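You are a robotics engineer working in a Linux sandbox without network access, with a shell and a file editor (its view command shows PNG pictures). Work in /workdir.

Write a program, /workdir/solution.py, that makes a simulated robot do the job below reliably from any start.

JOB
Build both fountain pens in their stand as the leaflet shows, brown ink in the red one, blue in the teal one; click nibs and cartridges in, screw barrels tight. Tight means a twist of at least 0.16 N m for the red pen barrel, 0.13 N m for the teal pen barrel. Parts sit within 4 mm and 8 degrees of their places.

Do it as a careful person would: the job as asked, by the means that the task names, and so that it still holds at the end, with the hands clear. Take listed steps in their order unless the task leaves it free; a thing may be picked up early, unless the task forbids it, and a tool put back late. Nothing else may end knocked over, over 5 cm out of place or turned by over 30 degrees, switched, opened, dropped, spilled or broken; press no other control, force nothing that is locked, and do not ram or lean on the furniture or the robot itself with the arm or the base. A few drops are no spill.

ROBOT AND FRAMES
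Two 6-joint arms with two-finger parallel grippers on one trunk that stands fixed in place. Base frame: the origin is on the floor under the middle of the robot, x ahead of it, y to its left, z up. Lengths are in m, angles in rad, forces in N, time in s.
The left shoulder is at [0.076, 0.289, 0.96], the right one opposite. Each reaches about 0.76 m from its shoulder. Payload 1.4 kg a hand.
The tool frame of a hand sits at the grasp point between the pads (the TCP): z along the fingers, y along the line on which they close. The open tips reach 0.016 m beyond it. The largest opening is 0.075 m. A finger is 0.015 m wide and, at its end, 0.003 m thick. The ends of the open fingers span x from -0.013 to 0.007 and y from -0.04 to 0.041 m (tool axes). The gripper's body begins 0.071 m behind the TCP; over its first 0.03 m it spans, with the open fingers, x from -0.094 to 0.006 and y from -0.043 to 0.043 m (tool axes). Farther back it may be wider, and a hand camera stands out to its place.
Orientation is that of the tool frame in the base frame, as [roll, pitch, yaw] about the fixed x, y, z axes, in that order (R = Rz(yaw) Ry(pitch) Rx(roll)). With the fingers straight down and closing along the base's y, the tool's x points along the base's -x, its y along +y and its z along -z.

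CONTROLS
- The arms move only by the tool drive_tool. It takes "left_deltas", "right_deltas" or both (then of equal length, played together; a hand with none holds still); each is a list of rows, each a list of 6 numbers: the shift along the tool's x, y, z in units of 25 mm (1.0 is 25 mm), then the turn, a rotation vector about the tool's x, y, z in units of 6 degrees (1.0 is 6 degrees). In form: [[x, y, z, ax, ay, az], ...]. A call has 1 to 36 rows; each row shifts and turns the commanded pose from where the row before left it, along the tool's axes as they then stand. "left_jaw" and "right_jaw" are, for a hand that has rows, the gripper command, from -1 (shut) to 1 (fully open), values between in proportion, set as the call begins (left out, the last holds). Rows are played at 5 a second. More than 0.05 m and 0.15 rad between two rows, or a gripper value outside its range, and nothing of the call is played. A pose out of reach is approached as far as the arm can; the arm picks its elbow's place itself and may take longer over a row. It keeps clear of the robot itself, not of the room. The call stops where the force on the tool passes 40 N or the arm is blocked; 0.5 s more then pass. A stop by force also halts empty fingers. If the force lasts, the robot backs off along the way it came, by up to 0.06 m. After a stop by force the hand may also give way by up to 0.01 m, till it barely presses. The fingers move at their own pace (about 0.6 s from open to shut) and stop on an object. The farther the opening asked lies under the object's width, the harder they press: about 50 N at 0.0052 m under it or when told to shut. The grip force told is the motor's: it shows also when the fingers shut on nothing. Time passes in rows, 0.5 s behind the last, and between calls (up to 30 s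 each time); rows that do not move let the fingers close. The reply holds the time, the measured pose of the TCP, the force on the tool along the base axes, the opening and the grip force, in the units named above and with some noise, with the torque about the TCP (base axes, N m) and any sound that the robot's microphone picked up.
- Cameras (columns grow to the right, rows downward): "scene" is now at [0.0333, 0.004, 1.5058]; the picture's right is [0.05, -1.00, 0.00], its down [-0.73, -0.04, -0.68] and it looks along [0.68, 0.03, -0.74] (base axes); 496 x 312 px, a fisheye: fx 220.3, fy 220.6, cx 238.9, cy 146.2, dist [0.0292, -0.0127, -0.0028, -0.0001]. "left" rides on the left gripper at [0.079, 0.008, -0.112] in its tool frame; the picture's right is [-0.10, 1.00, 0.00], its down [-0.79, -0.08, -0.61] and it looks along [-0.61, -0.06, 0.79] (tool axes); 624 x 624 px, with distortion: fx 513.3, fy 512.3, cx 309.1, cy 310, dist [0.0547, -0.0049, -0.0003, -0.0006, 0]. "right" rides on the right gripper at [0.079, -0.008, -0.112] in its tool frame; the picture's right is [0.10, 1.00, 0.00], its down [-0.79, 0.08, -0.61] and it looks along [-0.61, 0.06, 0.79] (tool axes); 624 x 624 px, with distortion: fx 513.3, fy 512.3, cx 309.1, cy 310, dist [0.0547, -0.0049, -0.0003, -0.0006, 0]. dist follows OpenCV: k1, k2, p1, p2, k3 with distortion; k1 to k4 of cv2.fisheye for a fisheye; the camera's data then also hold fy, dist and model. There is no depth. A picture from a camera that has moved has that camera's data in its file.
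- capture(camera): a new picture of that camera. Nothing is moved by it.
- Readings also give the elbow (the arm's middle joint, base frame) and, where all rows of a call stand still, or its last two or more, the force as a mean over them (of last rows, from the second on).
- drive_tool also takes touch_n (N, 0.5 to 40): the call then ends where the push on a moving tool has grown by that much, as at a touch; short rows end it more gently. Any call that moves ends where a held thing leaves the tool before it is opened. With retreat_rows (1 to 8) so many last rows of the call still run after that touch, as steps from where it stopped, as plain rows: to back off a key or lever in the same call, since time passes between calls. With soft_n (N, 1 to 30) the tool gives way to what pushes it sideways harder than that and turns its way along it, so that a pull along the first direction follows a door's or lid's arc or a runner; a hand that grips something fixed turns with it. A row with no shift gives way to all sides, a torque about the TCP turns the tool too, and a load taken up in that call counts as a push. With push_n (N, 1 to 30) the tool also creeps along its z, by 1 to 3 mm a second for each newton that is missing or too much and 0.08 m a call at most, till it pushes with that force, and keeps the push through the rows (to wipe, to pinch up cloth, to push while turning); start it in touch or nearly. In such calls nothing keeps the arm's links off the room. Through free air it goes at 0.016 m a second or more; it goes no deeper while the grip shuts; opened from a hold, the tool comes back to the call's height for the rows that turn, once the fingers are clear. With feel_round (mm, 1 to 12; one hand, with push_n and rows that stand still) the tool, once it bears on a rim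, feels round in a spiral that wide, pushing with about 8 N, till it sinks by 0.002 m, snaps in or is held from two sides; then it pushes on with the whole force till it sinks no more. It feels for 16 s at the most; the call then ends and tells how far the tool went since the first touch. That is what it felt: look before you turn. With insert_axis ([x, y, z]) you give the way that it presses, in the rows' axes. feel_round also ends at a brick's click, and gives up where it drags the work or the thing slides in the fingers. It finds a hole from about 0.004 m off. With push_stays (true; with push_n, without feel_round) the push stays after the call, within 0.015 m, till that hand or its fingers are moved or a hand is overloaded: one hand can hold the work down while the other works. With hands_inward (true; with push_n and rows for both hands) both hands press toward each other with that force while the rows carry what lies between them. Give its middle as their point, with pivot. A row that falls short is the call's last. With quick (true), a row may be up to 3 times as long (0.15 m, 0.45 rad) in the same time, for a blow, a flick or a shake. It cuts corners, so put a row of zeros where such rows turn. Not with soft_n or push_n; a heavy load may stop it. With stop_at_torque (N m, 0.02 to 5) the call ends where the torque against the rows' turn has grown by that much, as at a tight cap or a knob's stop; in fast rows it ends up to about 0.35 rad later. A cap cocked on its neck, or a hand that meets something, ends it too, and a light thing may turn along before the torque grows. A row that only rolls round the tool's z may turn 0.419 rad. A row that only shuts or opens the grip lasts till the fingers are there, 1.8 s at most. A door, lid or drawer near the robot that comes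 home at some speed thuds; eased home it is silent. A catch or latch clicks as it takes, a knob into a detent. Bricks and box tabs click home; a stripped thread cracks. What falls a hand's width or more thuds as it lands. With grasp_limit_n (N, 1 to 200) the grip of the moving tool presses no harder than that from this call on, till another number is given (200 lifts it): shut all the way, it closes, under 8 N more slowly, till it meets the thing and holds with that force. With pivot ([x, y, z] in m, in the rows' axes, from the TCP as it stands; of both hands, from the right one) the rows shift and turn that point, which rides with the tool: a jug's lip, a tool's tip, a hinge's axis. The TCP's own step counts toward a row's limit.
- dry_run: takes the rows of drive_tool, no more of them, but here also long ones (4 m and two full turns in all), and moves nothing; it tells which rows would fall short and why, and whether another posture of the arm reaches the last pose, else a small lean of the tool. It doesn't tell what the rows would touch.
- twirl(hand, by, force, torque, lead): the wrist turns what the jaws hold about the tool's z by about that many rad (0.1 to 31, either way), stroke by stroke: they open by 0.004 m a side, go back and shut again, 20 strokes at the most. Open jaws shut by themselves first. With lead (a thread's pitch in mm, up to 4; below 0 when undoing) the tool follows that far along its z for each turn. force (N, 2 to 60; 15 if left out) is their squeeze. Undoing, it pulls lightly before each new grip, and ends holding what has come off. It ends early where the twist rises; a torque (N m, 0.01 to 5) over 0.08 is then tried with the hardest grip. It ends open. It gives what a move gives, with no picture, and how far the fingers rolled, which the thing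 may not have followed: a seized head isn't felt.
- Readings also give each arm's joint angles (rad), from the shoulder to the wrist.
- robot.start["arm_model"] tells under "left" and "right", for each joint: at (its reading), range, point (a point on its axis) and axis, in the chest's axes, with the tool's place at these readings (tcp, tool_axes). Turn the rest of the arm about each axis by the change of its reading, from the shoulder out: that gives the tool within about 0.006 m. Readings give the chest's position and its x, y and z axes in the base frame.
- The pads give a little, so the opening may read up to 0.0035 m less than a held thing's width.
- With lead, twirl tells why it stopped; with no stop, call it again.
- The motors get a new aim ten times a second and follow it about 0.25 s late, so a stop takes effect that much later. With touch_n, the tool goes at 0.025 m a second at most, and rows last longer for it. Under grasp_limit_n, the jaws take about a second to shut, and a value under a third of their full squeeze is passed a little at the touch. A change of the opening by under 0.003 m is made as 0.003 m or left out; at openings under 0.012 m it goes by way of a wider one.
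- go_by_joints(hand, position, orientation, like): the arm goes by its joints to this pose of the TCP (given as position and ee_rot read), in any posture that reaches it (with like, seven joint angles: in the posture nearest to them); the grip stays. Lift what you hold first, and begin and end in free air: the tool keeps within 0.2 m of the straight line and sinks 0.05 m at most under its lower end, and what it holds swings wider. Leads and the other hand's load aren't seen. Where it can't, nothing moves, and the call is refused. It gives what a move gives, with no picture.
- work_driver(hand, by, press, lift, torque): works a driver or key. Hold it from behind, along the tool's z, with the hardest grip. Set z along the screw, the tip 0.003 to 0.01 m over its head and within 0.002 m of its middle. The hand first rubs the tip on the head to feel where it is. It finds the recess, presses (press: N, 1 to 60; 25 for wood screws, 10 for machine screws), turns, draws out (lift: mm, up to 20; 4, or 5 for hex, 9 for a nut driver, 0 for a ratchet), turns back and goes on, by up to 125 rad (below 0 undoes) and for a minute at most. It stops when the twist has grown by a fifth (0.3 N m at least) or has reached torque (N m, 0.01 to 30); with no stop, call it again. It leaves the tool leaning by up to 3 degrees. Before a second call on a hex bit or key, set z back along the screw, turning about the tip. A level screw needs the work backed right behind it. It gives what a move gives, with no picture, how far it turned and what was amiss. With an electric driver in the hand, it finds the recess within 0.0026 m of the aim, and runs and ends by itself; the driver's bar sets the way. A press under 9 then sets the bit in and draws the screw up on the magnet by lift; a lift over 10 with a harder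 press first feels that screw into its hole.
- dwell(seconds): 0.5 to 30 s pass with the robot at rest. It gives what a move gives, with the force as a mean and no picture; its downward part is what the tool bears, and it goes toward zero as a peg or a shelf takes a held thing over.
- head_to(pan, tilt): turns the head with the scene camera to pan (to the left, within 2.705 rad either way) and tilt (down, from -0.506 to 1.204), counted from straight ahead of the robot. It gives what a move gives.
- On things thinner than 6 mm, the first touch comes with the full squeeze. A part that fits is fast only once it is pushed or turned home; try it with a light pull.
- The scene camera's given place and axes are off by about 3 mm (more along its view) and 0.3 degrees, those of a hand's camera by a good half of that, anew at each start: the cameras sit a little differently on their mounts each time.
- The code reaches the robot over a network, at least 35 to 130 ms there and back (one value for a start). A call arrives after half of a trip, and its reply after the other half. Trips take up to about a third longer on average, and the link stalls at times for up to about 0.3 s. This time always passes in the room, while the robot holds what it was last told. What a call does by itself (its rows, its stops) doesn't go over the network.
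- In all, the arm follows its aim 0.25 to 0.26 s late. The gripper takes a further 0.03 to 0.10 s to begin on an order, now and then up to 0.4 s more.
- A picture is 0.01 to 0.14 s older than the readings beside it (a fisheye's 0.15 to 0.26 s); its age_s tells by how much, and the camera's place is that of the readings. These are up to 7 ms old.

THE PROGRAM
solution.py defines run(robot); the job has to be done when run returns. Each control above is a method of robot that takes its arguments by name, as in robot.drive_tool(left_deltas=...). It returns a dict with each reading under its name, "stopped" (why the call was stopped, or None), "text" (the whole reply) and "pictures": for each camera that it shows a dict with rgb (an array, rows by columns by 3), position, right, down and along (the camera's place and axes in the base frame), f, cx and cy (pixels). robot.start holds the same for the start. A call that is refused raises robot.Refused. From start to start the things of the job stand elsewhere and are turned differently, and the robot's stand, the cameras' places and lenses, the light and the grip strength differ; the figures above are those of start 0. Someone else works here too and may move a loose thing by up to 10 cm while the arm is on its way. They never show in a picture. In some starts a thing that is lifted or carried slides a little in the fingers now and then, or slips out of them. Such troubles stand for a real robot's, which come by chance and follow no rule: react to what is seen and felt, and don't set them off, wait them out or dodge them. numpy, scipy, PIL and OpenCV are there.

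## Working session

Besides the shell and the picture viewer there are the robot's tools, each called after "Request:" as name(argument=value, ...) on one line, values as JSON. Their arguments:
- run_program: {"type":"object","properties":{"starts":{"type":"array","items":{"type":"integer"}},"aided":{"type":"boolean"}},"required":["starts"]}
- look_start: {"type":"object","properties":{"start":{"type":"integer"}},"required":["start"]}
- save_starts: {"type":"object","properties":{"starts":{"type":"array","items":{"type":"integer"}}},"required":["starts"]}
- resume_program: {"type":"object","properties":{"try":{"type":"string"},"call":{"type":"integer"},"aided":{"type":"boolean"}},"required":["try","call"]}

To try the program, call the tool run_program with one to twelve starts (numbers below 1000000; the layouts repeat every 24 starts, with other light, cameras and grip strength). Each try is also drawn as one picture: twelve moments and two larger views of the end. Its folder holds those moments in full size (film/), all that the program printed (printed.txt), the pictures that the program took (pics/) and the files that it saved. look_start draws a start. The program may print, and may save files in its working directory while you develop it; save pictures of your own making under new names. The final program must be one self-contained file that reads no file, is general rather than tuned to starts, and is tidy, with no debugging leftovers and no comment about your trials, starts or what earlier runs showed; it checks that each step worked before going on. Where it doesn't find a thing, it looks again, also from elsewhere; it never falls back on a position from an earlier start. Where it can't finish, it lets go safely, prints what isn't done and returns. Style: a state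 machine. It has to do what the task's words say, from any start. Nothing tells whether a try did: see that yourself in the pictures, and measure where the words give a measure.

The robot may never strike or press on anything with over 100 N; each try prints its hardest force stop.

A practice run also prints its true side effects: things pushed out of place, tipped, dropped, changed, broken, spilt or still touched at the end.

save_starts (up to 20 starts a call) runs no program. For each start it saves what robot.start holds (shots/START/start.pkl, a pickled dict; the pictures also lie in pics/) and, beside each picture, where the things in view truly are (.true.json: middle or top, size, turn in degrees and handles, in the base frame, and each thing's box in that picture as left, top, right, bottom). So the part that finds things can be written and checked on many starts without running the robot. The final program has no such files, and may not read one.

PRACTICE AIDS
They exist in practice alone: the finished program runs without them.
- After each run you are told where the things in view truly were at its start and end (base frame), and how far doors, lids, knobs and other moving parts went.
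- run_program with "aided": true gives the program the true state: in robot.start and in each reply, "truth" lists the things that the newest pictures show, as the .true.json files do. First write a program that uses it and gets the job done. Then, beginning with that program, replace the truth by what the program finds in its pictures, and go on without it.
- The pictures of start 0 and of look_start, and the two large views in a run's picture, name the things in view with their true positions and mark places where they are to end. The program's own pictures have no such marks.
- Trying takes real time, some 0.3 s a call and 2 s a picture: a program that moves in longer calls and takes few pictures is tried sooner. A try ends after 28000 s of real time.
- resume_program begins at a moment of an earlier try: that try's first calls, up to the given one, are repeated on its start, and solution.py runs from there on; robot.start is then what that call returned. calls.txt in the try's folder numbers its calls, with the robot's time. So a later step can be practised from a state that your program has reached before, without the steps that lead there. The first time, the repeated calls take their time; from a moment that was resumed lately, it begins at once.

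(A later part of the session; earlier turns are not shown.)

```bash
cd /workdir; wc -l dev/src/*.py dev/x*.py; cat dev/src/a_geom.py dev/src/b1_shapes.py
```

```text
  188 dev/src/a_geom.py
  175 dev/src/b1_shapes.py
   71 dev/src/b2_parts.py
  124 dev/src/c_vision.py
  393 dev/src/d_world.py
  190 dev/src/e_rig.py
  170 dev/src/f_plan.py
   55 dev/src/g_find.py
   43 dev/src/h_grips.py
  149 dev/x0.py
   14 dev/x1.py
   21 dev/x2.py
 1593 total
"""Builds two fountain pens in their stand: caps, nib sections, ink cartridges, barrels.

The arms are soft and their readings are degrees off, so everything is done by sight. Shape models
of the things are fitted to the edges in the pictures, and one Kalman filter holds the poses of the
things, the poses of held parts in the fingers and the errors of both arms. A state machine takes
each part through find, pick, (hand over), insert, (screw) and check.
"""
import functools
import itertools

import cv2
import numpy as np
from scipy.spatial import ConvexHull
from scipy.spatial.transform import Rotation

# ---------------------------------------------------------------------------------------------
# Geometry and kinematics
# ---------------------------------------------------------------------------------------------

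MM = 0.001
DEG = np.pi / 180
EX, EY, UP = np.eye(3)
HANDS = ("left", "right")
SIDE = {"left": 1, "right": -1}
OTHER = {"left": "right", "right": "left"}

UPPER_ARM = 0.264
FOREARM = np.array([0.245, 0.0, 0.06])
WRIST_LINK = 0.074
WRIST_TO_TCP = np.array([0.044, 0.0, 0.1663])
JOINT_LOW = np.array([-2.583, -1.536, 0.24, -1.536, 0.035, -2.059])
JOINT_HIGH = np.array([3.019, 2.059, 3.054, 1.536, 3.107, 2.059])


def norm(v):
    return np.linalg.norm(v, axis=-1)


def unit(v):
    v = np.asarray(v, float)
    return v / np.maximum(norm(v), 1e-12)[..., None]


def rot_x(a):
    c, s = np.cos(a), np.sin(a)
    return np.array([[1, 0, 0], [0, c, -s], [0, s, c]])


def rot_y(a):
    c, s = np.cos(a), np.sin(a)
    return np.array([[c, 0, s], [0, 1, 0], [-s, 0, c]])


def rot_z(a):
    c, s = np.cos(a), np.sin(a)
    return np.array([[c, -s, 0], [s, c, 0], [0, 0, 1]])


def rot_vec(v):
    return Rotation.from_rotvec(v).as_matrix()


def vec_of(R):
    return Rotation.from_matrix(R).as_rotvec()


def skew(v):
    return np.array([[0, -v[2], v[1]], [v[2], 0, -v[0]], [-v[1], v[0], 0]])


def angle_between(a, b):
    return np.arctan2(norm(np.cross(a, b)), np.dot(a, b))


def rot_between(a, b):
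    """The shortest turn that takes direction a to direction b."""
    axis = np.cross(a, b)
    if norm(axis) < 1e-9:
        axis = np.cross(a, [0.3, 0.5, 0.8])
    return rot_vec(unit(axis) * angle_between(a, b))


def bearing(v):
    return np.arctan2(v[1], v[0])


def wrap(a):
    return (a + np.pi) % (2 * np.pi) - np.pi


class Pose:
    """A rigid transform; `@` chains poses or carries points."""

    def __init__(self, R=None, p=(0, 0, 0)):
        self.R = np.eye(3) if R is None else np.array(R, float)
        self.p = np.array(p, float)

    def __matmul__(self, other):
        if isinstance(other, Pose):
            return Pose(self.R @ other.R, self.R @ other.p + self.p)
        return np.asarray(other, float) @ self.R.T + self.p

    @property
    def axis(self):
        return self.R[:, 2]

    def along(self, z):
        return self.p + z * self.axis

    def inv(self):
        return Pose(self.R.T, -self.R.T @ self.p)

    def shifted(self, v):
        return Pose(self.R, self.p + v)

    def turned(self, R, about):
        return Pose(R @ self.R, about + R @ (self.p - about))

    def toward(self, other, share):
        turn = rot_vec(share * vec_of(self.R.T @ other.R))
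        return Pose(self.R @ turn, self.p + share * (other.p - self.p))


def tool_axes(heading, tilt, lean=0.0):
    """Fingers down with the camera behind them, then tilted to point along the heading."""
    return rot_z(heading) @ rot_x(lean) @ rot_y(np.pi - tilt)


def arm_base(hand):
    return np.array([0.06, 0.3 * SIDE[hand], 0.96])


def arm_chain(hand, q):
    """The tool's pose, and a point and the axis of each joint."""
    s = SIDE[hand]
    R = rot_z(-s * q[0])
    shoulder = arm_base(hand) + 0.02 * R[:, 0]
    pitch = R[:, 1]
    R = R @ rot_y(q[1])
    elbow = shoulder + UPPER_ARM * R[:, 2]
    R = R @ rot_y(q[2] - np.pi / 2)
    knuckle = elbow + R @ FOREARM
    R = R @ rot_y(q[3])
    wrist = knuckle + WRIST_LINK * R[:, 0]
    sway = s * R[:, 2]
    R = R @ rot_z(s * (q[4] - np.pi / 2)) @ rot_x(-s * q[5]) @ rot_y(np.pi / 2)
    points = np.array([arm_base(hand), shoulder, elbow, knuckle, wrist, wrist])
    axes = np.array([-s * UP, pitch, pitch, pitch, sway, -s * R[:, 2]])
    return Pose(R, wrist + R @ WRIST_TO_TCP), points, axes


def forward(hand, q):
    return arm_chain(hand, q)[0]


def jacobian(hand, q, point):
    """Speed of a point that rides on the tool, and the tool's spin, for each joint."""
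    _, points, axes = arm_chain(hand, q)
    return np.vstack([np.cross(axes, point - points).T, axes.T])


def inverse(hand, pose):
    """Joint angles for a tool pose, or None if it is too far away."""
    s = SIDE[hand]
    wrist = pose.p - pose.R @ WRIST_TO_TCP - arm_base(hand)
    yaw = bearing(wrist)
    M = rot_z(-yaw) @ pose.R @ rot_y(-np.pi / 2)
    sway = np.arcsin(np.clip(M[1, 0], -1, 1))
    pitch = np.arctan2(-M[2, 0], M[0, 0])
    N = rot_z(-sway) @ rot_y(-pitch) @ M
    roll = np.arctan2(N[2, 1], N[1, 1])
    r = np.hypot(wrist[0], wrist[1]) - 0.02 - WRIST_LINK * np.cos(pitch)
    z = wrist[2] + WRIST_LINK * np.sin(pitch)
    a, b, d = UPPER_ARM, norm(FOREARM), np.hypot(r, z)
    if not 0.1 < d < a + b - 1e-4:
        return None
    q1 = np.pi / 2 - np.arctan2(z, r) - np.arccos((a * a + d * d - b * b) / (2 * a * d))
    q2 = np.pi - np.arccos((a * a + b * b - d * d) / (2 * a * b)) + np.arctan2(FOREARM[2], FOREARM[0])
    return np.array([-s * yaw, q1, q2, pitch - q1 - q2 + np.pi / 2, np.pi / 2 + s * sway, -s * roll])


def joint_margin(q):
    """How far the joints are from their nearest end; a straight elbow counts as one."""
    if q is None:
        return -1.0
    return min((q - JOINT_LOW).min(), (JOINT_HIGH - q).min(), 0.5 * (q[2] - JOINT_LOW[2]))


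# ---------------------------------------------------------------------------------------------
# Shapes
# ---------------------------------------------------------------------------------------------

RED, TEAL, BLUE, BROWN, GOLD, WOOD, GREY, BLACK, PALE = range(9)
UNKNOWN, HIDDEN = -1, -2


class Lathe:
    """A solid of revolution about z, from a profile of (radius, height in mm, colour up to there)."""

    def __init__(self, profile):
        points = np.array([row[:2] for row in profile], float) * MM
        self.r0, self.z0 = points[:-1].T
        self.r1, self.z1 = points[1:].T
        self.z1 = np.where(np.abs(self.z1 - self.z0) < 1e-6, self.z0 + 1e-6, self.z1)
        self.slope = (self.r1 - self.r0) / (self.z1 - self.z0)
        self.colours = np.array([row[2] for row in profile[1:]])
        self.length, self.radius = points[:, 1].max(), points[:, 0].max()
        self.centre = np.array([0, 0, self.length / 2])
        self.bound = np.hypot(self.length / 2, self.radius)
        self.rims = points[points[:, 0] > MM]

    def radius_at(self, z):
        z = np.asarray(z, float)[..., None]
        inside = (z >= np.minimum(self.z0, self.z1)) & (z <= np.maximum(self.z0, self.z1))
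        return np.where(inside, self.r0 + self.slope * (z - self.z0), 0).max(-1)

    def colour_at(self, z):
        z = np.clip(z, 1e-5, self.length - 1e-5)[:, None]
        inside = (z >= np.minimum(self.z0, self.z1)) & (z <= np.maximum(self.z0, self.z1))
        return self.colours[np.where(inside, self.r0 + self.slope * (z - self.z0), 0).argmax(-1)]

    def area_of(self, colour):
        """How much of the side view has this colour."""
        return ((self.r0 + self.r1) * np.maximum(self.z1 - self.z0, 0))[self.colours == colour].sum()

    def cast(self, eye, rays):
        """Distance to the first surface along each ray, and the colour there."""
        dx, dy, dz = (rays[:, i, None] for i in range(3))
        flat = np.abs(self.slope) > 50
        slope = np.where(flat, 0, self.slope)
        r = self.r0 + slope * (eye[2] - self.z0)
        a = dx * dx + dy * dy - (slope * dz) ** 2
        b = eye[0] * dx + eye[1] * dy - r * slope * dz
        with np.errstate(invalid="ignore", divide="ignore"):
            root = np.sqrt(b * b - a * (eye[0] ** 2 + eye[1] ** 2 - r * r))
            t = (self.z0 - eye[2]) / dz
            rho = np.hypot(eye[0] + t * dx, eye[1] + t * dy)
            best = np.where(flat & (t > 0) & ((rho - self.r0) * (rho - self.r1) <= 0), t, np.inf)
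            for t in ((-b - root) / a, (-b + root) / a):
                z = eye[2] + t * dz
                hit = ~flat & (t > 0) & ((z - self.z0) * (z - self.z1) <= 0)
                best = np.minimum(best, np.where(hit, t, np.inf))
        return best.min(1), self.colours[best.argmin(1)]

    def edges(self, eye, step):
        """Points and tangents of the outline and the rims, as seen from the eye."""
        points, tangents = [], []
        away, azimuth = np.hypot(eye[0], eye[1]), bearing(eye)
        for r0, z0, z1, slope in zip(self.r0, self.z0, self.z1, self.slope):
            if z1 - z0 < 1.5 * MM:
                continue
            n = max(1, int((z1 - z0) / step))
            z = z0 + (np.arange(n) + 0.5) / n * (z1 - z0)
            r = r0 + slope * (z - z0)
            cosine = (r0 + slope * (eye[2] - z0)) / max(away, 1e-6)
            if abs(cosine) < 1:
                for a in azimuth + np.array([1, -1]) * np.arccos(cosine):
                    points.append(np.c_[r * np.cos(a), r * np.sin(a), z])
                    tangents.append(np.tile([slope * np.cos(a), slope * np.sin(a), 1], (n, 1)))
        for r, z in self.rims:
            ring, ring_tangents = circle([0, 0, z], r, step)
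            points.append(ring)
            tangents.append(ring_tangents)
        return np.vstack(points), np.vstack(tangents)

    def distance(self, points):
        z = np.clip(points[..., 2], 1e-5, self.length - 1e-5)
        out = np.hypot(points[..., 0], points[..., 1]) - self.radius_at(z)
        return np.hypot(np.maximum(out, 0), points[..., 2] - z) + np.minimum(out, 0)

    @functools.cache
    def balls(self):
        """Centres and radii of balls that fill the shape."""
        z = np.linspace(3 * MM, self.length - 3 * MM, int(self.length / (6 * MM)))
        return np.outer(z, UP), self.radius_at(z)


def circle(centre, radius, step):
    a = np.linspace(0, 2 * np.pi, max(10, int(2 * np.pi * radius / step)), endpoint=False)
    return centre + radius * np.c_[np.cos(a), np.sin(a), 0 * a], np.c_[-np.sin(a), np.cos(a), 0 * a]


class Convex:
    """The hull of some corners."""

    def __init__(self, corners, colour=HIDDEN):
        self.corners = np.array(corners, float)
        planes = np.unique(np.round(ConvexHull(self.corners).equations, 7), axis=0)
        self.normals, self.offsets = planes[:, :3], planes[:, 3]
        self.colour = colour
        self.centre = self.corners.mean(0)
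        self.bound = norm(self.corners - self.centre).max()

    def cast(self, eye, rays):
        speed = rays @ self.normals.T
        with np.errstate(divide="ignore", invalid="ignore"):
            t = -(self.normals @ eye + self.offsets) / speed
        enter = np.where(speed < 0, t, -np.inf).max(1)
        leave = np.where(speed >= 0, t, np.inf).min(1)
        return np.where((enter < leave) & (enter > 0), enter, np.inf), np.full(len(rays), self.colour)

    def distance(self, points):
        return (points @ self.normals.T + self.offsets).max(-1)

    def wire(self, step):
        """Points along the hull's edges."""
        faces = np.abs(self.corners @ self.normals.T + self.offsets) < 1e-6
        points = [self.corners]
        for i, j in itertools.combinations(range(len(faces)), 2):
            if (faces[i] & faces[j]).sum() >= 2:
                count = int(norm(self.corners[i] - self.corners[j]) / step) + 2
                points.append(np.linspace(self.corners[i], self.corners[j], count)[1:-1])
        return np.vstack(points)

    @functools.cache
    def balls(self):
        points = self.wire(0.012 if self.bound < 0.15 else 0.025)
        points = points[points[:, 2] > 0.02]
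        return points, np.zeros(len(points))


def box_corners(x, y, z):
    return np.array(list(itertools.product(x, y, z)), float)


class Block(Convex):
    """A box on the table; its top bears discs of (x, radius in mm, colour), later ones uppermost."""

    def __init__(self, size, colour, discs):
        self.size = np.array(size, float) * MM
        x, y, self.height = self.size * [0.5, 0.5, 1]
        super().__init__(box_corners((-x, x), (-y, y), (0, self.height)), colour)
        self.discs = [(x * MM, r * MM, c) for x, r, c in discs]

    def cast(self, eye, rays):
        t, colours = super().cast(eye, rays)
        at = eye + rays * np.where(np.isfinite(t), t, 0)[:, None]
        on_top = np.abs(at[:, 2] - self.height) < 1e-5
        for x, r, colour in self.discs:
            colours[on_top & (np.hypot(at[:, 0] - x, at[:, 1]) < r)] = colour
        return t, colours

    def edges(self, eye, step):
        """The top's rim, the upright edges and the discs; the foot is lost in its shadow."""
        x, y = self.size[:2] / 2
        top = [np.array([sx * x, sy * y, self.height]) for sx, sy in ((1, 1), (-1, 1), (-1, -1), (1, -1))]
        lines = list(zip(top, top[1:] + top[:1])) + [(p, p * [1, 1, 0.15]) for p in top]
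        points, tangents = [], []
        for a, b in lines:
            n = max(2, int(norm(b - a) / (2 * step)))
            points.append(a + np.outer((np.arange(n) + 0.5) / n, b - a))
            tangents.append(np.tile(unit(b - a), (n, 1)))
        for x, r, _ in self.discs:
            ring, ring_tangents = circle([x, 0, self.height], r, step)
            points.append(ring)
            tangents.append(ring_tangents)
        return np.vstack(points), np.vstack(tangents)

    def distance(self, points):
        out = np.abs(points - self.centre) - self.size / 2
        return norm(np.maximum(out, 0)) + np.minimum(out.max(-1), 0)
```

```bash
cd /workdir; cat dev/src/b2_parts.py dev/src/c_vision.py
```

```text
def cap_shape(colour):
    return Lathe([(0, 0, colour), (7, 0, colour), (8, 1, colour), (8, 53, colour), (8, 60, GOLD),
                  (7.2, 60, GOLD), (5.9, 58.5, GOLD), (5.9, 15, BLACK), (0, 15, BLACK)])


def nib_shape(colour):
    return Lathe([(0, 0, HIDDEN), (3, 6, HIDDEN), (3.6, 21, HIDDEN), (4.8, 21, BLACK), (5.6, 39, BLACK),
                  (8, 39, colour), (8, 52, colour), (5.3, 52, colour), (5.3, 62, GOLD), (4, 62, GOLD),
                  (4, 50, BLACK), (0, 50, BLACK)])


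def cartridge_shape(colour):
    return Lathe([(0, 0, colour), (2.5, 0, colour), (3.5, 2, colour), (3.5, 37, colour), (2.5, 38, colour),
                  (0, 38, colour)])


def barrel_shape(colour):
    return Lathe([(0, 40, BLACK), (6, 40, BLACK), (6, 0, BLACK), (8, 0, colour), (8, 40, colour),
                  (6.7, 68, colour), (6.3, 70.5, GOLD), (4.5, 74, GOLD), (0, 74, GOLD)])


SOCKET_X = {RED: 45 * MM, TEAL: -45 * MM}
STAND = Block((160, 75, 32), GREY, [(45, 16, RED), (45, 8.4, BLACK), (-45, 16, TEAL), (-45, 8.4, BLACK)])
HOLDER = Block((190, 60, 46), WOOD, [(-75, 6, BLACK)])


LEAFLET = Convex([(x * MM, y * MM, z * MM) for y in (-210, 210)
                  for x, z in ((-97, 0), (-97, 4), (54, 265), (97, 0))])


def mirrored(corners, sign):
    return np.array(corners, float) * [MM, sign * MM, MM]


# A finger's pieces lie on the +y side of its pad; the other finger is their mirror image.
FINGER_PIECES = (
    [(8, 0, 10), (8, 2.2, 10), (-4, 0, 10), (-4, 2.2, 10),
     (8, 0, -17), (8, 6.5, -17), (-29, 0, -17), (-29, 6.5, -17)],
    [(8, 0, -17), (8, 6.5, -17), (-29, 0, -17), (-29, 6.5, -17),
     (8, 3, -44), (8, 17, -44), (-61, 3, -44), (-61, 17, -44)],
    [(8, 3, -44), (8, 17, -44), (-61, 3, -44), (-61, 17, -44), (-94, 4, -53), (-94, 21, -53),
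     (8, 4, -68), (8, 24, -68), (-94, 4, -68), (-94, 24, -68)],
)
FINGERS = {sign: [Convex(mirrored(piece, sign)) for piece in FINGER_PIECES] for sign in (1, -1)}
PALM = [Convex(box_corners((-94, 9), (-44, 44), (-88, -62)) * MM),
        Convex(box_corners((-92, -15), (-30, 30), (-200, -88)) * MM)]
CAMERA_BODY = [Convex(box_corners((70, 104), (-22, 22), (-140, -106)) * MM),
               Convex(box_corners((-15, 75), (-14, 14), (-128, -114)) * MM)]


def hand_solids(tool, gap, with_camera=True):
    solids = [(piece, tool @ Pose(p=(0, sign * gap / 2, 0))) for sign in (1, -1) for piece in FINGERS[sign]]
    return solids + [(piece, tool) for piece in PALM + (CAMERA_BODY if with_camera else [])]


def cast_all(solids, eye, rays):
    """Distance, colour and index of the first solid that each ray meets."""
    depth = np.full(len(rays), np.inf)
    colour = np.full(len(rays), UNKNOWN)
    index = np.full(len(rays), -1)
    for i, (shape, pose) in enumerate(solids):
        centre = pose @ shape.centre - eye
        near = np.flatnonzero(centre @ centre - (rays @ centre) ** 2 < shape.bound ** 2)
        if len(near):
            t, c = shape.cast(pose.inv() @ eye, rays[near] @ pose.R)
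            first = t < depth[near]
            near = near[first]
            depth[near], colour[near], index[near] = t[first], c[first], i
    return depth, colour, index


# ---------------------------------------------------------------------------------------------
# Pictures
# ---------------------------------------------------------------------------------------------

# For each colour, blobs of (colour, weight, mean, spread) over log(R/G), log(B/G) and the log of
# the brightness against that of the picture's bright parts.
COLOUR_MODEL = (
    (RED, 1.0, (1.05, 0.00, -0.55), (0.35, 0.14, 0.50)),
    (TEAL, 1.0, (-0.90, 0.00, -0.50), (0.35, 0.12, 0.50)),
    (BLUE, 1.0, (-0.25, 0.80, -0.40), (0.20, 0.30, 0.50)),
    (BROWN, 0.5, (0.62, -0.50, -0.70), (0.15, 0.20, 0.35)),
    (GOLD, 0.7, (0.22, -0.90, -0.45), (0.10, 0.30, 0.50)),
    (WOOD, 1.0, (0.30, -0.45, -0.30), (0.09, 0.13, 0.35)),
    (GREY, 1.0, (-0.02, 0.04, -0.80), (0.07, 0.09, 0.28)),
    (BLACK, 1.0, (0.00, 0.00, -1.70), (0.13, 0.15, 0.45)),
    (PALE, 2.0, (0.02, -0.08, -0.12), (0.06, 0.09, 0.22)),
)


def bilinear(image, uv):
    """The image at pixel positions of any shape; the border is repeated."""
    flat = uv.reshape(-1, 2).astype(np.float32)
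    padded = np.zeros((-(-len(flat) // 1024) * 1024 + 1024, 2), np.float32)
    padded[:len(flat)] = flat
    out = cv2.remap(image, padded.reshape(-1, 1024, 2), None, cv2.INTER_LINEAR, borderMode=cv2.BORDER_REPLICATE)
    return out.reshape(len(padded), -1)[:len(flat)].reshape(uv.shape[:-1] + image.shape[2:])


class View:
    """A picture, its lens, and for each pixel how likely it shows each colour."""

    def __init__(self, camera, picture):
        self.camera = camera
        self.fisheye = picture.get("model") == "fisheye"
        self.image = cv2.GaussianBlur(picture["rgb"].astype(np.float32), (0, 0), 0.4 if self.fisheye else 0.7)
        self.size = np.array(self.image.shape[1::-1])
        axes = np.array([picture["right"], picture["down"], picture["along"]], float).T
        self.given = Pose(Rotation.from_matrix(axes).as_matrix(), picture["position"])
        self.focal = np.array([picture["f"], picture.get("fy", picture["f"])], float)
        self.middle = np.array([picture["cx"], picture["cy"]], float)
        self.dist = np.array(picture["dist"], float)
        self.features = self.colour_features()
        self.likely = self.classify()
        self.blurred = {}

    def colour_features(self):
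        log = np.log(self.image + 10)
        bright = log.max(2)
        rg, bg = log[..., 0] - log[..., 1], log[..., 2] - log[..., 1]
        plain = (np.abs(rg) < 0.2) & (np.abs(bg + 0.05) < 0.27)
        level = np.percentile(bright[plain], 88) if plain.any() else bright.max()
        pale = plain & (bright > level - 0.3)
        cast = (np.median(rg[pale]) - 0.02, np.median(bg[pale]) + 0.06) if pale.any() else (0, 0)
        return np.dstack([rg - cast[0], bg - cast[1], bright - level]).astype(np.float32)

    def classify(self):
        likely = np.zeros((PALE + 1,) + self.image.shape[:2], np.float32)
        planes = cv2.split(self.features)
        for colour, weight, mean, spread in COLOUR_MODEL:
            square = sum(((plane - np.float32(m)) / np.float32(s)) ** 2 for plane, m, s in zip(planes, mean, spread))
            likely[colour] += np.float32(weight / np.prod(spread)) / (1 + square / 8) ** 5
        return likely / likely.sum(0)

    def colour_map(self, colour, blur=0):
        if blur and (colour, blur) not in self.blurred:
            self.blurred[colour, blur] = cv2.GaussianBlur(self.likely[colour], (0, 0), blur)
        return self.blurred[colour, blur] if blur else self.likely[colour]

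    def shows(self, colours, uv, blur=0):
        """How likely each pixel shows its colour; the colours go with the last index but one of uv."""
        out = np.zeros(uv.shape[:-1], np.float32)
        for colour in np.unique(colours[colours >= 0]):
            these = colours == colour
            out[..., these] = bilinear(self.colour_map(colour, blur), uv[..., these, :])
        return out

    def pixels(self, points):
        """Pixel positions of points in the camera's frame."""
        z = np.maximum(points[..., 2], 1e-3)
        x, y, k = points[..., 0] / z, points[..., 1] / z, self.dist
        r2 = x * x + y * y
        if self.fisheye:
            r = np.sqrt(r2) + 1e-12
            t = np.arctan(r)
            gain = t * (1 + t ** 2 * (k[0] + t ** 2 * (k[1] + t ** 2 * (k[2] + t ** 2 * k[3])))) / r
            u, v = x * gain, y * gain
        else:
            r2 = np.minimum(r2, 2)
            gain = 1 + r2 * (k[0] + r2 * (k[1] + r2 * k[4]))
            u = x * gain + 2 * k[2] * x * y + k[3] * (r2 + 2 * x * x)
            v = y * gain + 2 * k[3] * x * y + k[2] * (r2 + 2 * y * y)
        return np.stack([u, v], -1) * self.focal + self.middle

    def rays(self, uv):
        """Directions, in the camera's frame, of pixel positions."""
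        K = np.array([[self.focal[0], 0, self.middle[0]], [0, self.focal[1], self.middle[1]], [0, 0, 1]])
        undistort = cv2.fisheye.undistortPoints if self.fisheye else cv2.undistortPoints
        xy = undistort(np.asarray(uv, float).reshape(-1, 1, 2), K, self.dist).reshape(-1, 2)
        return unit(np.c_[xy, np.ones(len(xy))])

    def inside(self, uv, border=3):
        return ((uv > border) & (uv < self.size - 1 - border)).all(-1)

    def edge_score(self, edges, uv, reach, blur=0):
        """From -1 to 1: how well the colours on both sides of each edge are the expected ones."""
        before, behind = uv - reach * edges.normal, uv + reach * edges.normal
        inner = self.shows(edges.inner, before, blur) - self.shows(edges.inner, behind, blur)
        outer = self.shows(edges.outer, behind, blur) - self.shows(edges.outer, before, blur)
        return np.where(edges.outer >= 0, (inner + outer) / 2, inner)

    def find_edges(self, edges, width):
        """How far along its normal each edge lies in the picture, and whether it was found."""
        offsets = np.arange(-width - 0.5, width + 0.6, 0.5)
        uv = edges.uv + offsets[:, None, None] * edges.normal
        step = norm(bilinear(self.image, uv + 0.75 * edges.normal) - bilinear(self.image, uv - 0.75 * edges.normal))
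        fits = self.edge_score(edges, uv, edges.reach)
        peak = (step[1:-1] >= step[:-2]) & (step[1:-1] >= step[2:])
        worth = peak * np.sqrt(step[1:-1]) * (fits[1:-1] + 0.1) * (1 - 0.4 * (offsets[1:-1, None] / width) ** 2)
        i, k = worth.argmax(0) + 1, np.arange(len(edges.uv))
        a, b, c = step[i - 1, k], step[i, k], step[i + 1, k]
        shift = offsets[i] + 0.25 * np.clip((a - c) / np.minimum(a - 2 * b + c, -1e-6), -2, 2)
        return shift, (worth.max(0) > 0) & (fits[i, k] > 0.12) & (b > 6)
```

```bash
cd /workdir; cat dev/src/d_world.py
```

```text
# ---------------------------------------------------------------------------------------------
# The filter: where the things and the hands truly are
# ---------------------------------------------------------------------------------------------

TABLE = 0.74
JOINT_PLAY = np.array([0.16, 0.12, 0.15, 0.25, 0.25, 0.35]) * DEG


class Thing:
    """A shape at a pose in its parent's frame: another thing, a hand, or the room (None)."""

    def __init__(self, name, shape, colour=None):
        self.name, self.shape, self.colour = name, shape, colour
        self.parent = self.local = self.slot = None
        self.pivot = np.zeros(3)


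class ArmErrors:
    """Joint offsets, passing play, sag under gravity, backlash, and the camera's shift on its mount."""

    OFFSET, PLAY, SAG, LASH, MOUNT = slice(0, 6), slice(6, 12), slice(12, 18), slice(18, 24), slice(24, 27)
    SIGMA = np.r_[np.array([1.2, 1.2, 1.5, 2.5, 2.5, 2.5]) * DEG, JOINT_PLAY,
                  np.array([0.01, 1.5, 2.5, 5, 5, 5]) * DEG, np.full(6, 0.25 * DEG), np.full(3, 1.2 * MM)]

    def __init__(self, hand, mount, slot):
        self.hand, self.mount, self.slot = hand, mount, slot
        self.values = np.zeros(len(self.SIGMA))
        self.q = None
        self.lash = 0.0
        self.gap = 0.075

    def effect(self, q):
        """The matrix that turns the error values into errors of the joint angles."""
        tool, points, axes = arm_chain(self.hand, q)
        lever = np.cross(axes, tool @ [-0.04, 0, -0.1] - points) @ -UP
        side = np.tanh(lever / 0.015)
        side[0] = self.lash
        return np.hstack([np.eye(6), np.eye(6), np.diag(lever), np.diag(side), np.zeros((6, 3))])

    def true_joints(self, q):
        return q + self.effect(q) @ self.values

    def read_joints(self, pose):
        """The joint readings at which the tool truly has this pose, or None."""
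        true = inverse(self.hand, pose)
        if true is None:
            return None
        q = true - self.effect(true) @ self.values
        return true - self.effect(q) @ self.values


class Edges:
    """Edge samples: pixel positions, normals, the colours expected on both sides, and derivatives."""

    FIELDS = ("uv", "normal", "inner", "outer", "owner", "motion", "point")

    def __init__(self, reach, **fields):
        self.reach = reach
        self.__dict__.update(fields)

    def where(self, keep):
        return Edges(self.reach, **{name: getattr(self, name)[keep] for name in self.FIELDS})

    def __len__(self):
        return len(self.uv)


class World:
    def __init__(self, mounts):
        n = len(ArmErrors.SIGMA)
        self.arms = {hand: ArmErrors(hand, mounts[hand], slice(i * n, (i + 1) * n)) for i, hand in enumerate(HANDS)}
        self.head = Thing("head", None)
        self.head.local, self.head.slot = Pose(), slice(2 * n, 2 * n + 6)
        self.cov = np.diag(np.r_[ArmErrors.SIGMA, ArmErrors.SIGMA, [0.3 * DEG] * 3, [3 * MM] * 3] ** 2)
        self.things = []
        self.scenery = []
        self.random = np.random.default_rng(0)

    # Bookkeeping

    def put(self, thing, parent, local, turn, shift, pivot=0.0):
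        """Sets a thing's pose afresh; its doubts are about the parent's axes, at a height on its own axis."""
        if thing.slot is None:
            thing.slot = slice(len(self.cov), len(self.cov) + 6)
            self.cov = np.pad(self.cov, (0, 6))
        if thing not in self.things:
            self.things.append(thing)
        thing.parent, thing.local, thing.pivot = parent, local, pivot * UP
        self.cov[thing.slot, :] = self.cov[:, thing.slot] = 0
        self.doubt(thing, turn, shift)

    def doubt(self, thing, turn, shift):
        self.cov[thing.slot, thing.slot] += np.diag(np.r_[turn * np.ones(3), shift * np.ones(3)] ** 2 + 1e-12)

    def hand_over(self, thing, parent, pivot=None):
        """Gives a thing another parent, keeping its pose and what is known about it."""
        pose, frame = self.pose(thing), self.pose(parent)
        twist = self.twist(thing) - self.twist(parent)
        if pivot is not None:
            thing.pivot = pivot * UP
        change = np.eye(len(self.cov))
        change[thing.slot] = np.vstack([frame.R.T @ twist[:3],
                                        frame.R.T @ (twist[3:] - skew(pose @ thing.pivot) @ twist[:3])])
        self.cov = change @ self.cov @ change.T + 1e-14 * np.eye(len(self.cov))
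        thing.parent, thing.local = parent, frame.inv() @ pose

    def constrain(self, thing, height, direction, value, sigma):
        """Tells the filter where a point of a thing's axis lies along a direction of its parent."""
        point = thing.local.along(height)
        h = np.zeros(len(self.cov))
        h[thing.slot] = np.r_[np.cross(point - thing.local @ thing.pivot, direction), direction]
        gain = self.cov @ h / (h @ self.cov @ h + sigma ** 2)
        self.cov = self.cov - np.outer(gain, h @ self.cov)
        self.correct(gain * (value - point @ direction))

    def forget(self, thing):
        if thing in self.things:
            self.things.remove(thing)
        thing.parent = thing.local = None

    def children(self, parent):
        return [thing for thing in self.things if thing.parent is parent]

    def family(self, thing):
        return [thing] + [member for child in self.children(thing) for member in self.family(child)]

    def joints_read(self, hand, q):
        """Takes in new joint readings; the play is drawn anew as the joints travel."""
        arm = self.arms[hand]
        if arm.q is not None:
            travel = q - arm.q
            arm.lash = np.clip(arm.lash - travel[0] / (0.15 * DEG), -1, 1)
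            self.shake(hand, np.abs(travel) / (6 * DEG) + norm(travel) / (40 * DEG))
        arm.q = q

    def shake(self, hand, amount):
        arm = self.arms[hand]
        keep = np.exp(-amount * np.ones(6))
        index = arm.slot.start + np.arange(6, 12)
        arm.values[arm.PLAY] *= keep
        self.cov[index, :] *= keep[:, None]
        self.cov[:, index] *= keep
        self.cov[index, index] += JOINT_PLAY ** 2 * (1 - keep ** 2)

    def correct(self, delta):
        for arm in self.arms.values():
            arm.values += delta[arm.slot]
        for thing in self.things + [self.head]:
            d = delta[thing.slot]
            thing.local = thing.local.turned(rot_vec(d[:3]), thing.local @ thing.pivot).shifted(d[3:])

    def snapshot(self):
        return ([arm.values.copy() for arm in self.arms.values()],
                [(thing, thing.local) for thing in self.things + [self.head]], self.cov.copy())

    def restore(self, snapshot):
        values, locals_, cov = snapshot
        self.cov = np.pad(cov, (0, len(self.cov) - len(cov)))
        for arm, value in zip(self.arms.values(), values):
            arm.values = value.copy()
        for thing, local in locals_:
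            thing.local = local

    # Poses, and how they change with the filter's values: rows of spin, then speed at the origin

    def tool(self, hand):
        arm = self.arms[hand]
        return forward(hand, arm.true_joints(arm.q))

    def pose(self, frame):
        if frame is None:
            return Pose()
        if isinstance(frame, str):
            return self.tool(frame)
        return self.pose(frame.parent) @ frame.local

    def twist(self, frame):
        if frame is None:
            return np.zeros((6, len(self.cov)))
        if isinstance(frame, str):
            arm = self.arms[frame]
            out = np.zeros((6, len(self.cov)))
            J = jacobian(frame, arm.true_joints(arm.q), np.zeros(3))
            out[:, arm.slot] = np.vstack([J[3:], J[:3]]) @ arm.effect(arm.q)
            return out
        out = self.twist(frame.parent)
        R = self.pose(frame.parent).R
        out[:, frame.slot] = np.block([[R, np.zeros((3, 3))], [skew(self.pose(frame) @ frame.pivot) @ R, R]])
        return out

    def eye(self, view):
        """The true pose of a picture's camera."""
        if view.camera == "scene":
            return view.given @ self.head.local
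        arm = self.arms[view.camera]
        return self.tool(view.camera) @ arm.mount.shifted(arm.values[arm.MOUNT])

    def eye_twist(self, view):
        if view.camera == "scene":
            out, R = np.zeros((6, len(self.cov))), view.given.R
            out[:, self.head.slot] = np.block([[R, np.zeros((3, 3))], [skew(view.given.p) @ R, R]])
            return out
        arm = self.arms[view.camera]
        out = self.twist(view.camera)
        out[3:, arm.slot][:, arm.MOUNT] = self.tool(view.camera).R
        return out

    def spread(self, frame, other, point):
        """Covariance of a point of one frame against another frame."""
        twist = self.twist(frame) - self.twist(other)
        J = twist[3:] - skew(point) @ twist[:3]
        return J @ self.cov @ J.T

    # Seeing

    def solids(self, camera, without=None):
        solids = [(thing.shape, self.pose(thing)) for thing in self.things] + self.scenery
        for hand, arm in self.arms.items():
            if hand != without:
                solids += hand_solids(self.tool(hand), arm.gap, with_camera=hand != camera)
        return solids

    def edges(self, view, things):
        """The edges of these things that the picture should show."""
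        eye, eye_twist = self.eye(view), self.eye_twist(view)
        reach = 1.5 if view.fisheye else 2.5
        parts = []
        for thing in things:
            pose = eye.inv() @ self.pose(thing)
            distance = norm(pose @ thing.shape.centre)
            points, tangents = thing.shape.edges(pose.inv().p, 2 * reach * distance / view.focal[0])
            parts.append((pose @ points, tangents @ pose.R.T, np.full(len(points), self.things.index(thing))))
        points, tangents, owner = (np.concatenate(column) for column in zip(*parts))
        uv = view.pixels(points)
        seen = view.inside(uv, 4) & (points[:, 2] > 0.03)
        points, tangents, owner, uv = points[seen], tangents[seen], owner[seen], uv[seen]
        normal = unit(view.pixels(points + 1e-5 * tangents) - uv) @ [[0, 1], [-1, 0]]
        inner = outer = np.zeros(0, int)
        keep = np.zeros(0, bool)
        if len(uv):
            probes = uv + np.array([-reach, reach, -0.3, 0.3, -3 * reach, 3 * reach])[:, None, None] * normal
            found = cast_all(self.solids(view.camera), eye.p, view.rays(probes) @ eye.R.T)
            depth, colour, index = (a.reshape(6, -1) for a in found)
            own = (index[2:4] == owner) & (np.abs(depth[2:4] - norm(points)) < 2.5 * MM + 0.008 * norm(points))
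            first = own[0] & ((depth[0] <= depth[1]) | ~own[1])
            inner, outer = np.where(first, colour[0], colour[1]), np.where(first, colour[1], colour[0])
            normal = np.where(first[:, None], normal, -normal)
            blocked = ((colour == HIDDEN) & (depth < norm(points) + 3 * MM)).any(0)
            keep = own.any(0) & ~blocked & (inner >= 0) & (inner != outer)
            keep &= (colour[0] == colour[2]) & (colour[1] == colour[3]) & (depth.min(0) > norm(points) - 0.03)
        slope = np.stack([view.pixels(points + 1e-6 * e) - uv for e in np.eye(3)], -1) / 1e-6 @ eye.R.T
        points = eye @ points
        motion = np.concatenate([np.cross(points[:, None], slope), slope], -1)
        edges = Edges(reach, uv=uv, normal=normal, inner=inner, outer=outer, owner=owner, motion=motion, point=points)
        edges = edges.where(keep)
        twists = {i: self.twist(self.things[i]) - eye_twist for i in np.unique(edges.owner)}
        motion = np.zeros((len(edges), 2, len(self.cov)))
        for i, twist in twists.items():
            motion[edges.owner == i] = edges.motion[edges.owner == i] @ twist
        edges.motion = motion
        return edges

    def doubt_in_pixels(self, edges):
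        some = edges.motion[::max(1, len(edges) // 20)].reshape(-1, len(self.cov))
        return np.sqrt(((some @ self.cov) * some).sum(1).max())

    def search(self, view, edges):
        """The change of the filter's values, within their doubt, that best lays the edges on their colours."""
        edges = edges.where(slice(None, None, max(1, len(edges) // 160)))
        root = np.linalg.cholesky(self.cov + 1e-16 * np.eye(len(self.cov)))
        moves, sizes, ways = np.linalg.svd(edges.motion.reshape(-1, len(root)) @ root, full_matrices=False)
        k = int(np.clip((sizes / np.sqrt(len(edges)) > 0.7).sum(), 2, 7))
        moves = moves[:, :k] * sizes[:k]
        mean, cov = np.zeros(k), 1.8 * np.eye(k)
        for turn in range(11):
            tries = self.random.multivariate_normal(mean, cov, 1200 if turn == 0 else 300)
            wander = np.sqrt(((moves @ cov) * moves).sum(1).mean())
            blur = 8 if wander > 25 else 4 if wander > 8 else 2 if wander > 3 else 1
            uv = edges.uv + (tries @ moves.T).reshape(len(tries), -1, 2)
            score = (view.edge_score(edges, uv, max(edges.reach, 1.2 * blur), blur) * view.inside(uv, 0)).mean(1)
            best = tries[np.argsort(0.002 * (tries ** 2).sum(1) - score)[:20]]
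            mean, cov = best.mean(0), 0.75 * np.cov(best.T) + 0.25 * cov
        return root @ ways[:k].T @ mean

    def refine(self, view, things, delta, widths):
        """Iterated Kalman update on the things' edges, begun `delta` away from the prior."""
        self.correct(delta)
        n = len(self.cov)
        root = np.linalg.cholesky(self.cov + 1e-16 * np.eye(n))
        normal_matrix = None
        for width in widths:
            edges = self.edges(view, things)
            if len(edges) < 6:
                break
            shift, found = view.find_edges(edges, width)
            owners, group, counts = np.unique(edges.owner, return_inverse=True, return_counts=True)
            H = np.einsum("ik,ikj->ij", edges.normal, edges.motion)
            # Besides, each thing's edges may be a little too wide, and shifted, in each picture.
            member = np.eye(len(owners))[group]
            A = np.hstack([H @ root, 0.3 * member, 0.1 * member * edges.normal[:, :1], 0.1 * member * edges.normal[:, 1:]])
            target = shift + H @ delta
            precision = found / (0.45 ** 2 * np.maximum(1, counts[group] / 50))
            miss = shift
            for _ in range(4):
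                weight = precision / (1 + (miss / max(0.6, width / 4)) ** 2) ** 2
                normal_matrix = A.T @ (A * weight[:, None]) + np.eye(A.shape[1])
                solution = np.linalg.solve(normal_matrix, A.T @ (weight * target))
                miss = target - A @ solution
            self.correct(root @ solution[:n] - delta)
            delta = root @ solution[:n]
        if normal_matrix is None:
            return self.cov
        return root @ np.linalg.inv(normal_matrix)[:n, :n] @ root.T

    def agreement(self, view, things):
        """For each thing: how many of its edge samples should show, and what share of them does."""
        edges = self.edges(view, things)
        shift, found = view.find_edges(edges, 2.0) if len(edges) else (np.zeros(0), np.zeros(0, bool))
        good = found & (np.abs(shift) < 1.3)
        result = {}
        for thing in things:
            these = edges.owner == self.things.index(thing)
            result[thing] = (int(these.sum()), float(good[these].mean()) if these.any() else 0.0)
        return result

    def observe(self, view):
        """Fits all things in view. Gives, for each that should show, whether it does."""
        before = self.snapshot()
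        prior = self.cov
        everything = self.edges(view, self.things)
        counts = np.bincount(everything.owner, minlength=len(self.things))
        order = sorted(self.things, key=lambda thing: -counts[self.things.index(thing)])
        accepted, seen = [], {}
        for thing in order:
            if counts[self.things.index(thing)] < 8:
                continue
            edges = self.edges(view, [thing])
            if len(edges) < 14:
                continue
            seen[thing] = self.fit(view, thing, edges)
            if seen[thing]:
                accepted.append(thing)
        if accepted:
            delta = self.change_since(before)
            self.restore(before)
            self.cov = prior
            self.cov = self.refine(view, accepted, delta, (2.5, 2))
        return seen

    def fit(self, view, thing, edges):
        """Fits one thing: first where it is expected, then by a search within its doubt."""
        start = self.snapshot()
        doubt = self.doubt_in_pixels(edges)
        best = (0.0, None)
        for attempt in range(3):
            if attempt == 0 and doubt > 12:
                continue
            delta = self.search(view, edges) if attempt else np.zeros(len(self.cov))
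            self.cov = self.refine(view, [thing], delta, (6, 4, 2.5) if doubt > 1.5 else (3, 2))
            count, share = self.agreement(view, [thing])[thing]
            share *= min(1, count / (0.6 * len(edges)))
            if share > best[0]:
                best = (share, self.snapshot())
            self.restore(start)
            if share > 0.72 or doubt < 2:
                break
        thing.share = best[0]
        if best[0] < 0.5:
            return False
        self.restore(best[1])
        return True

    def adopt(self, view, thing, pose, turn, shift):
        """Takes in a thing that was just spotted at about this pose; False if its edges don't bear that out."""
        start = self.snapshot()
        self.put(thing, None, pose, turn, shift, thing.shape.centre[2])
        self.cov = self.refine(view, [thing], np.zeros(len(self.cov)), (9, 6, 4, 2.5))
        count, thing.share = self.agreement(view, [thing])[thing]
        if count >= 10 and thing.share > 0.35:
            return True
        self.forget(thing)
        self.restore(start)
        return False

    def change_since(self, snapshot):
        delta = np.zeros(len(self.cov))
        for arm, value in zip(self.arms.values(), snapshot[0]):
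            delta[arm.slot] = arm.values - value
        for thing, local in snapshot[1]:
            delta[thing.slot] = np.r_[vec_of(thing.local.R @ local.R.T), thing.local @ thing.pivot - local @ thing.pivot]
        return delta
```

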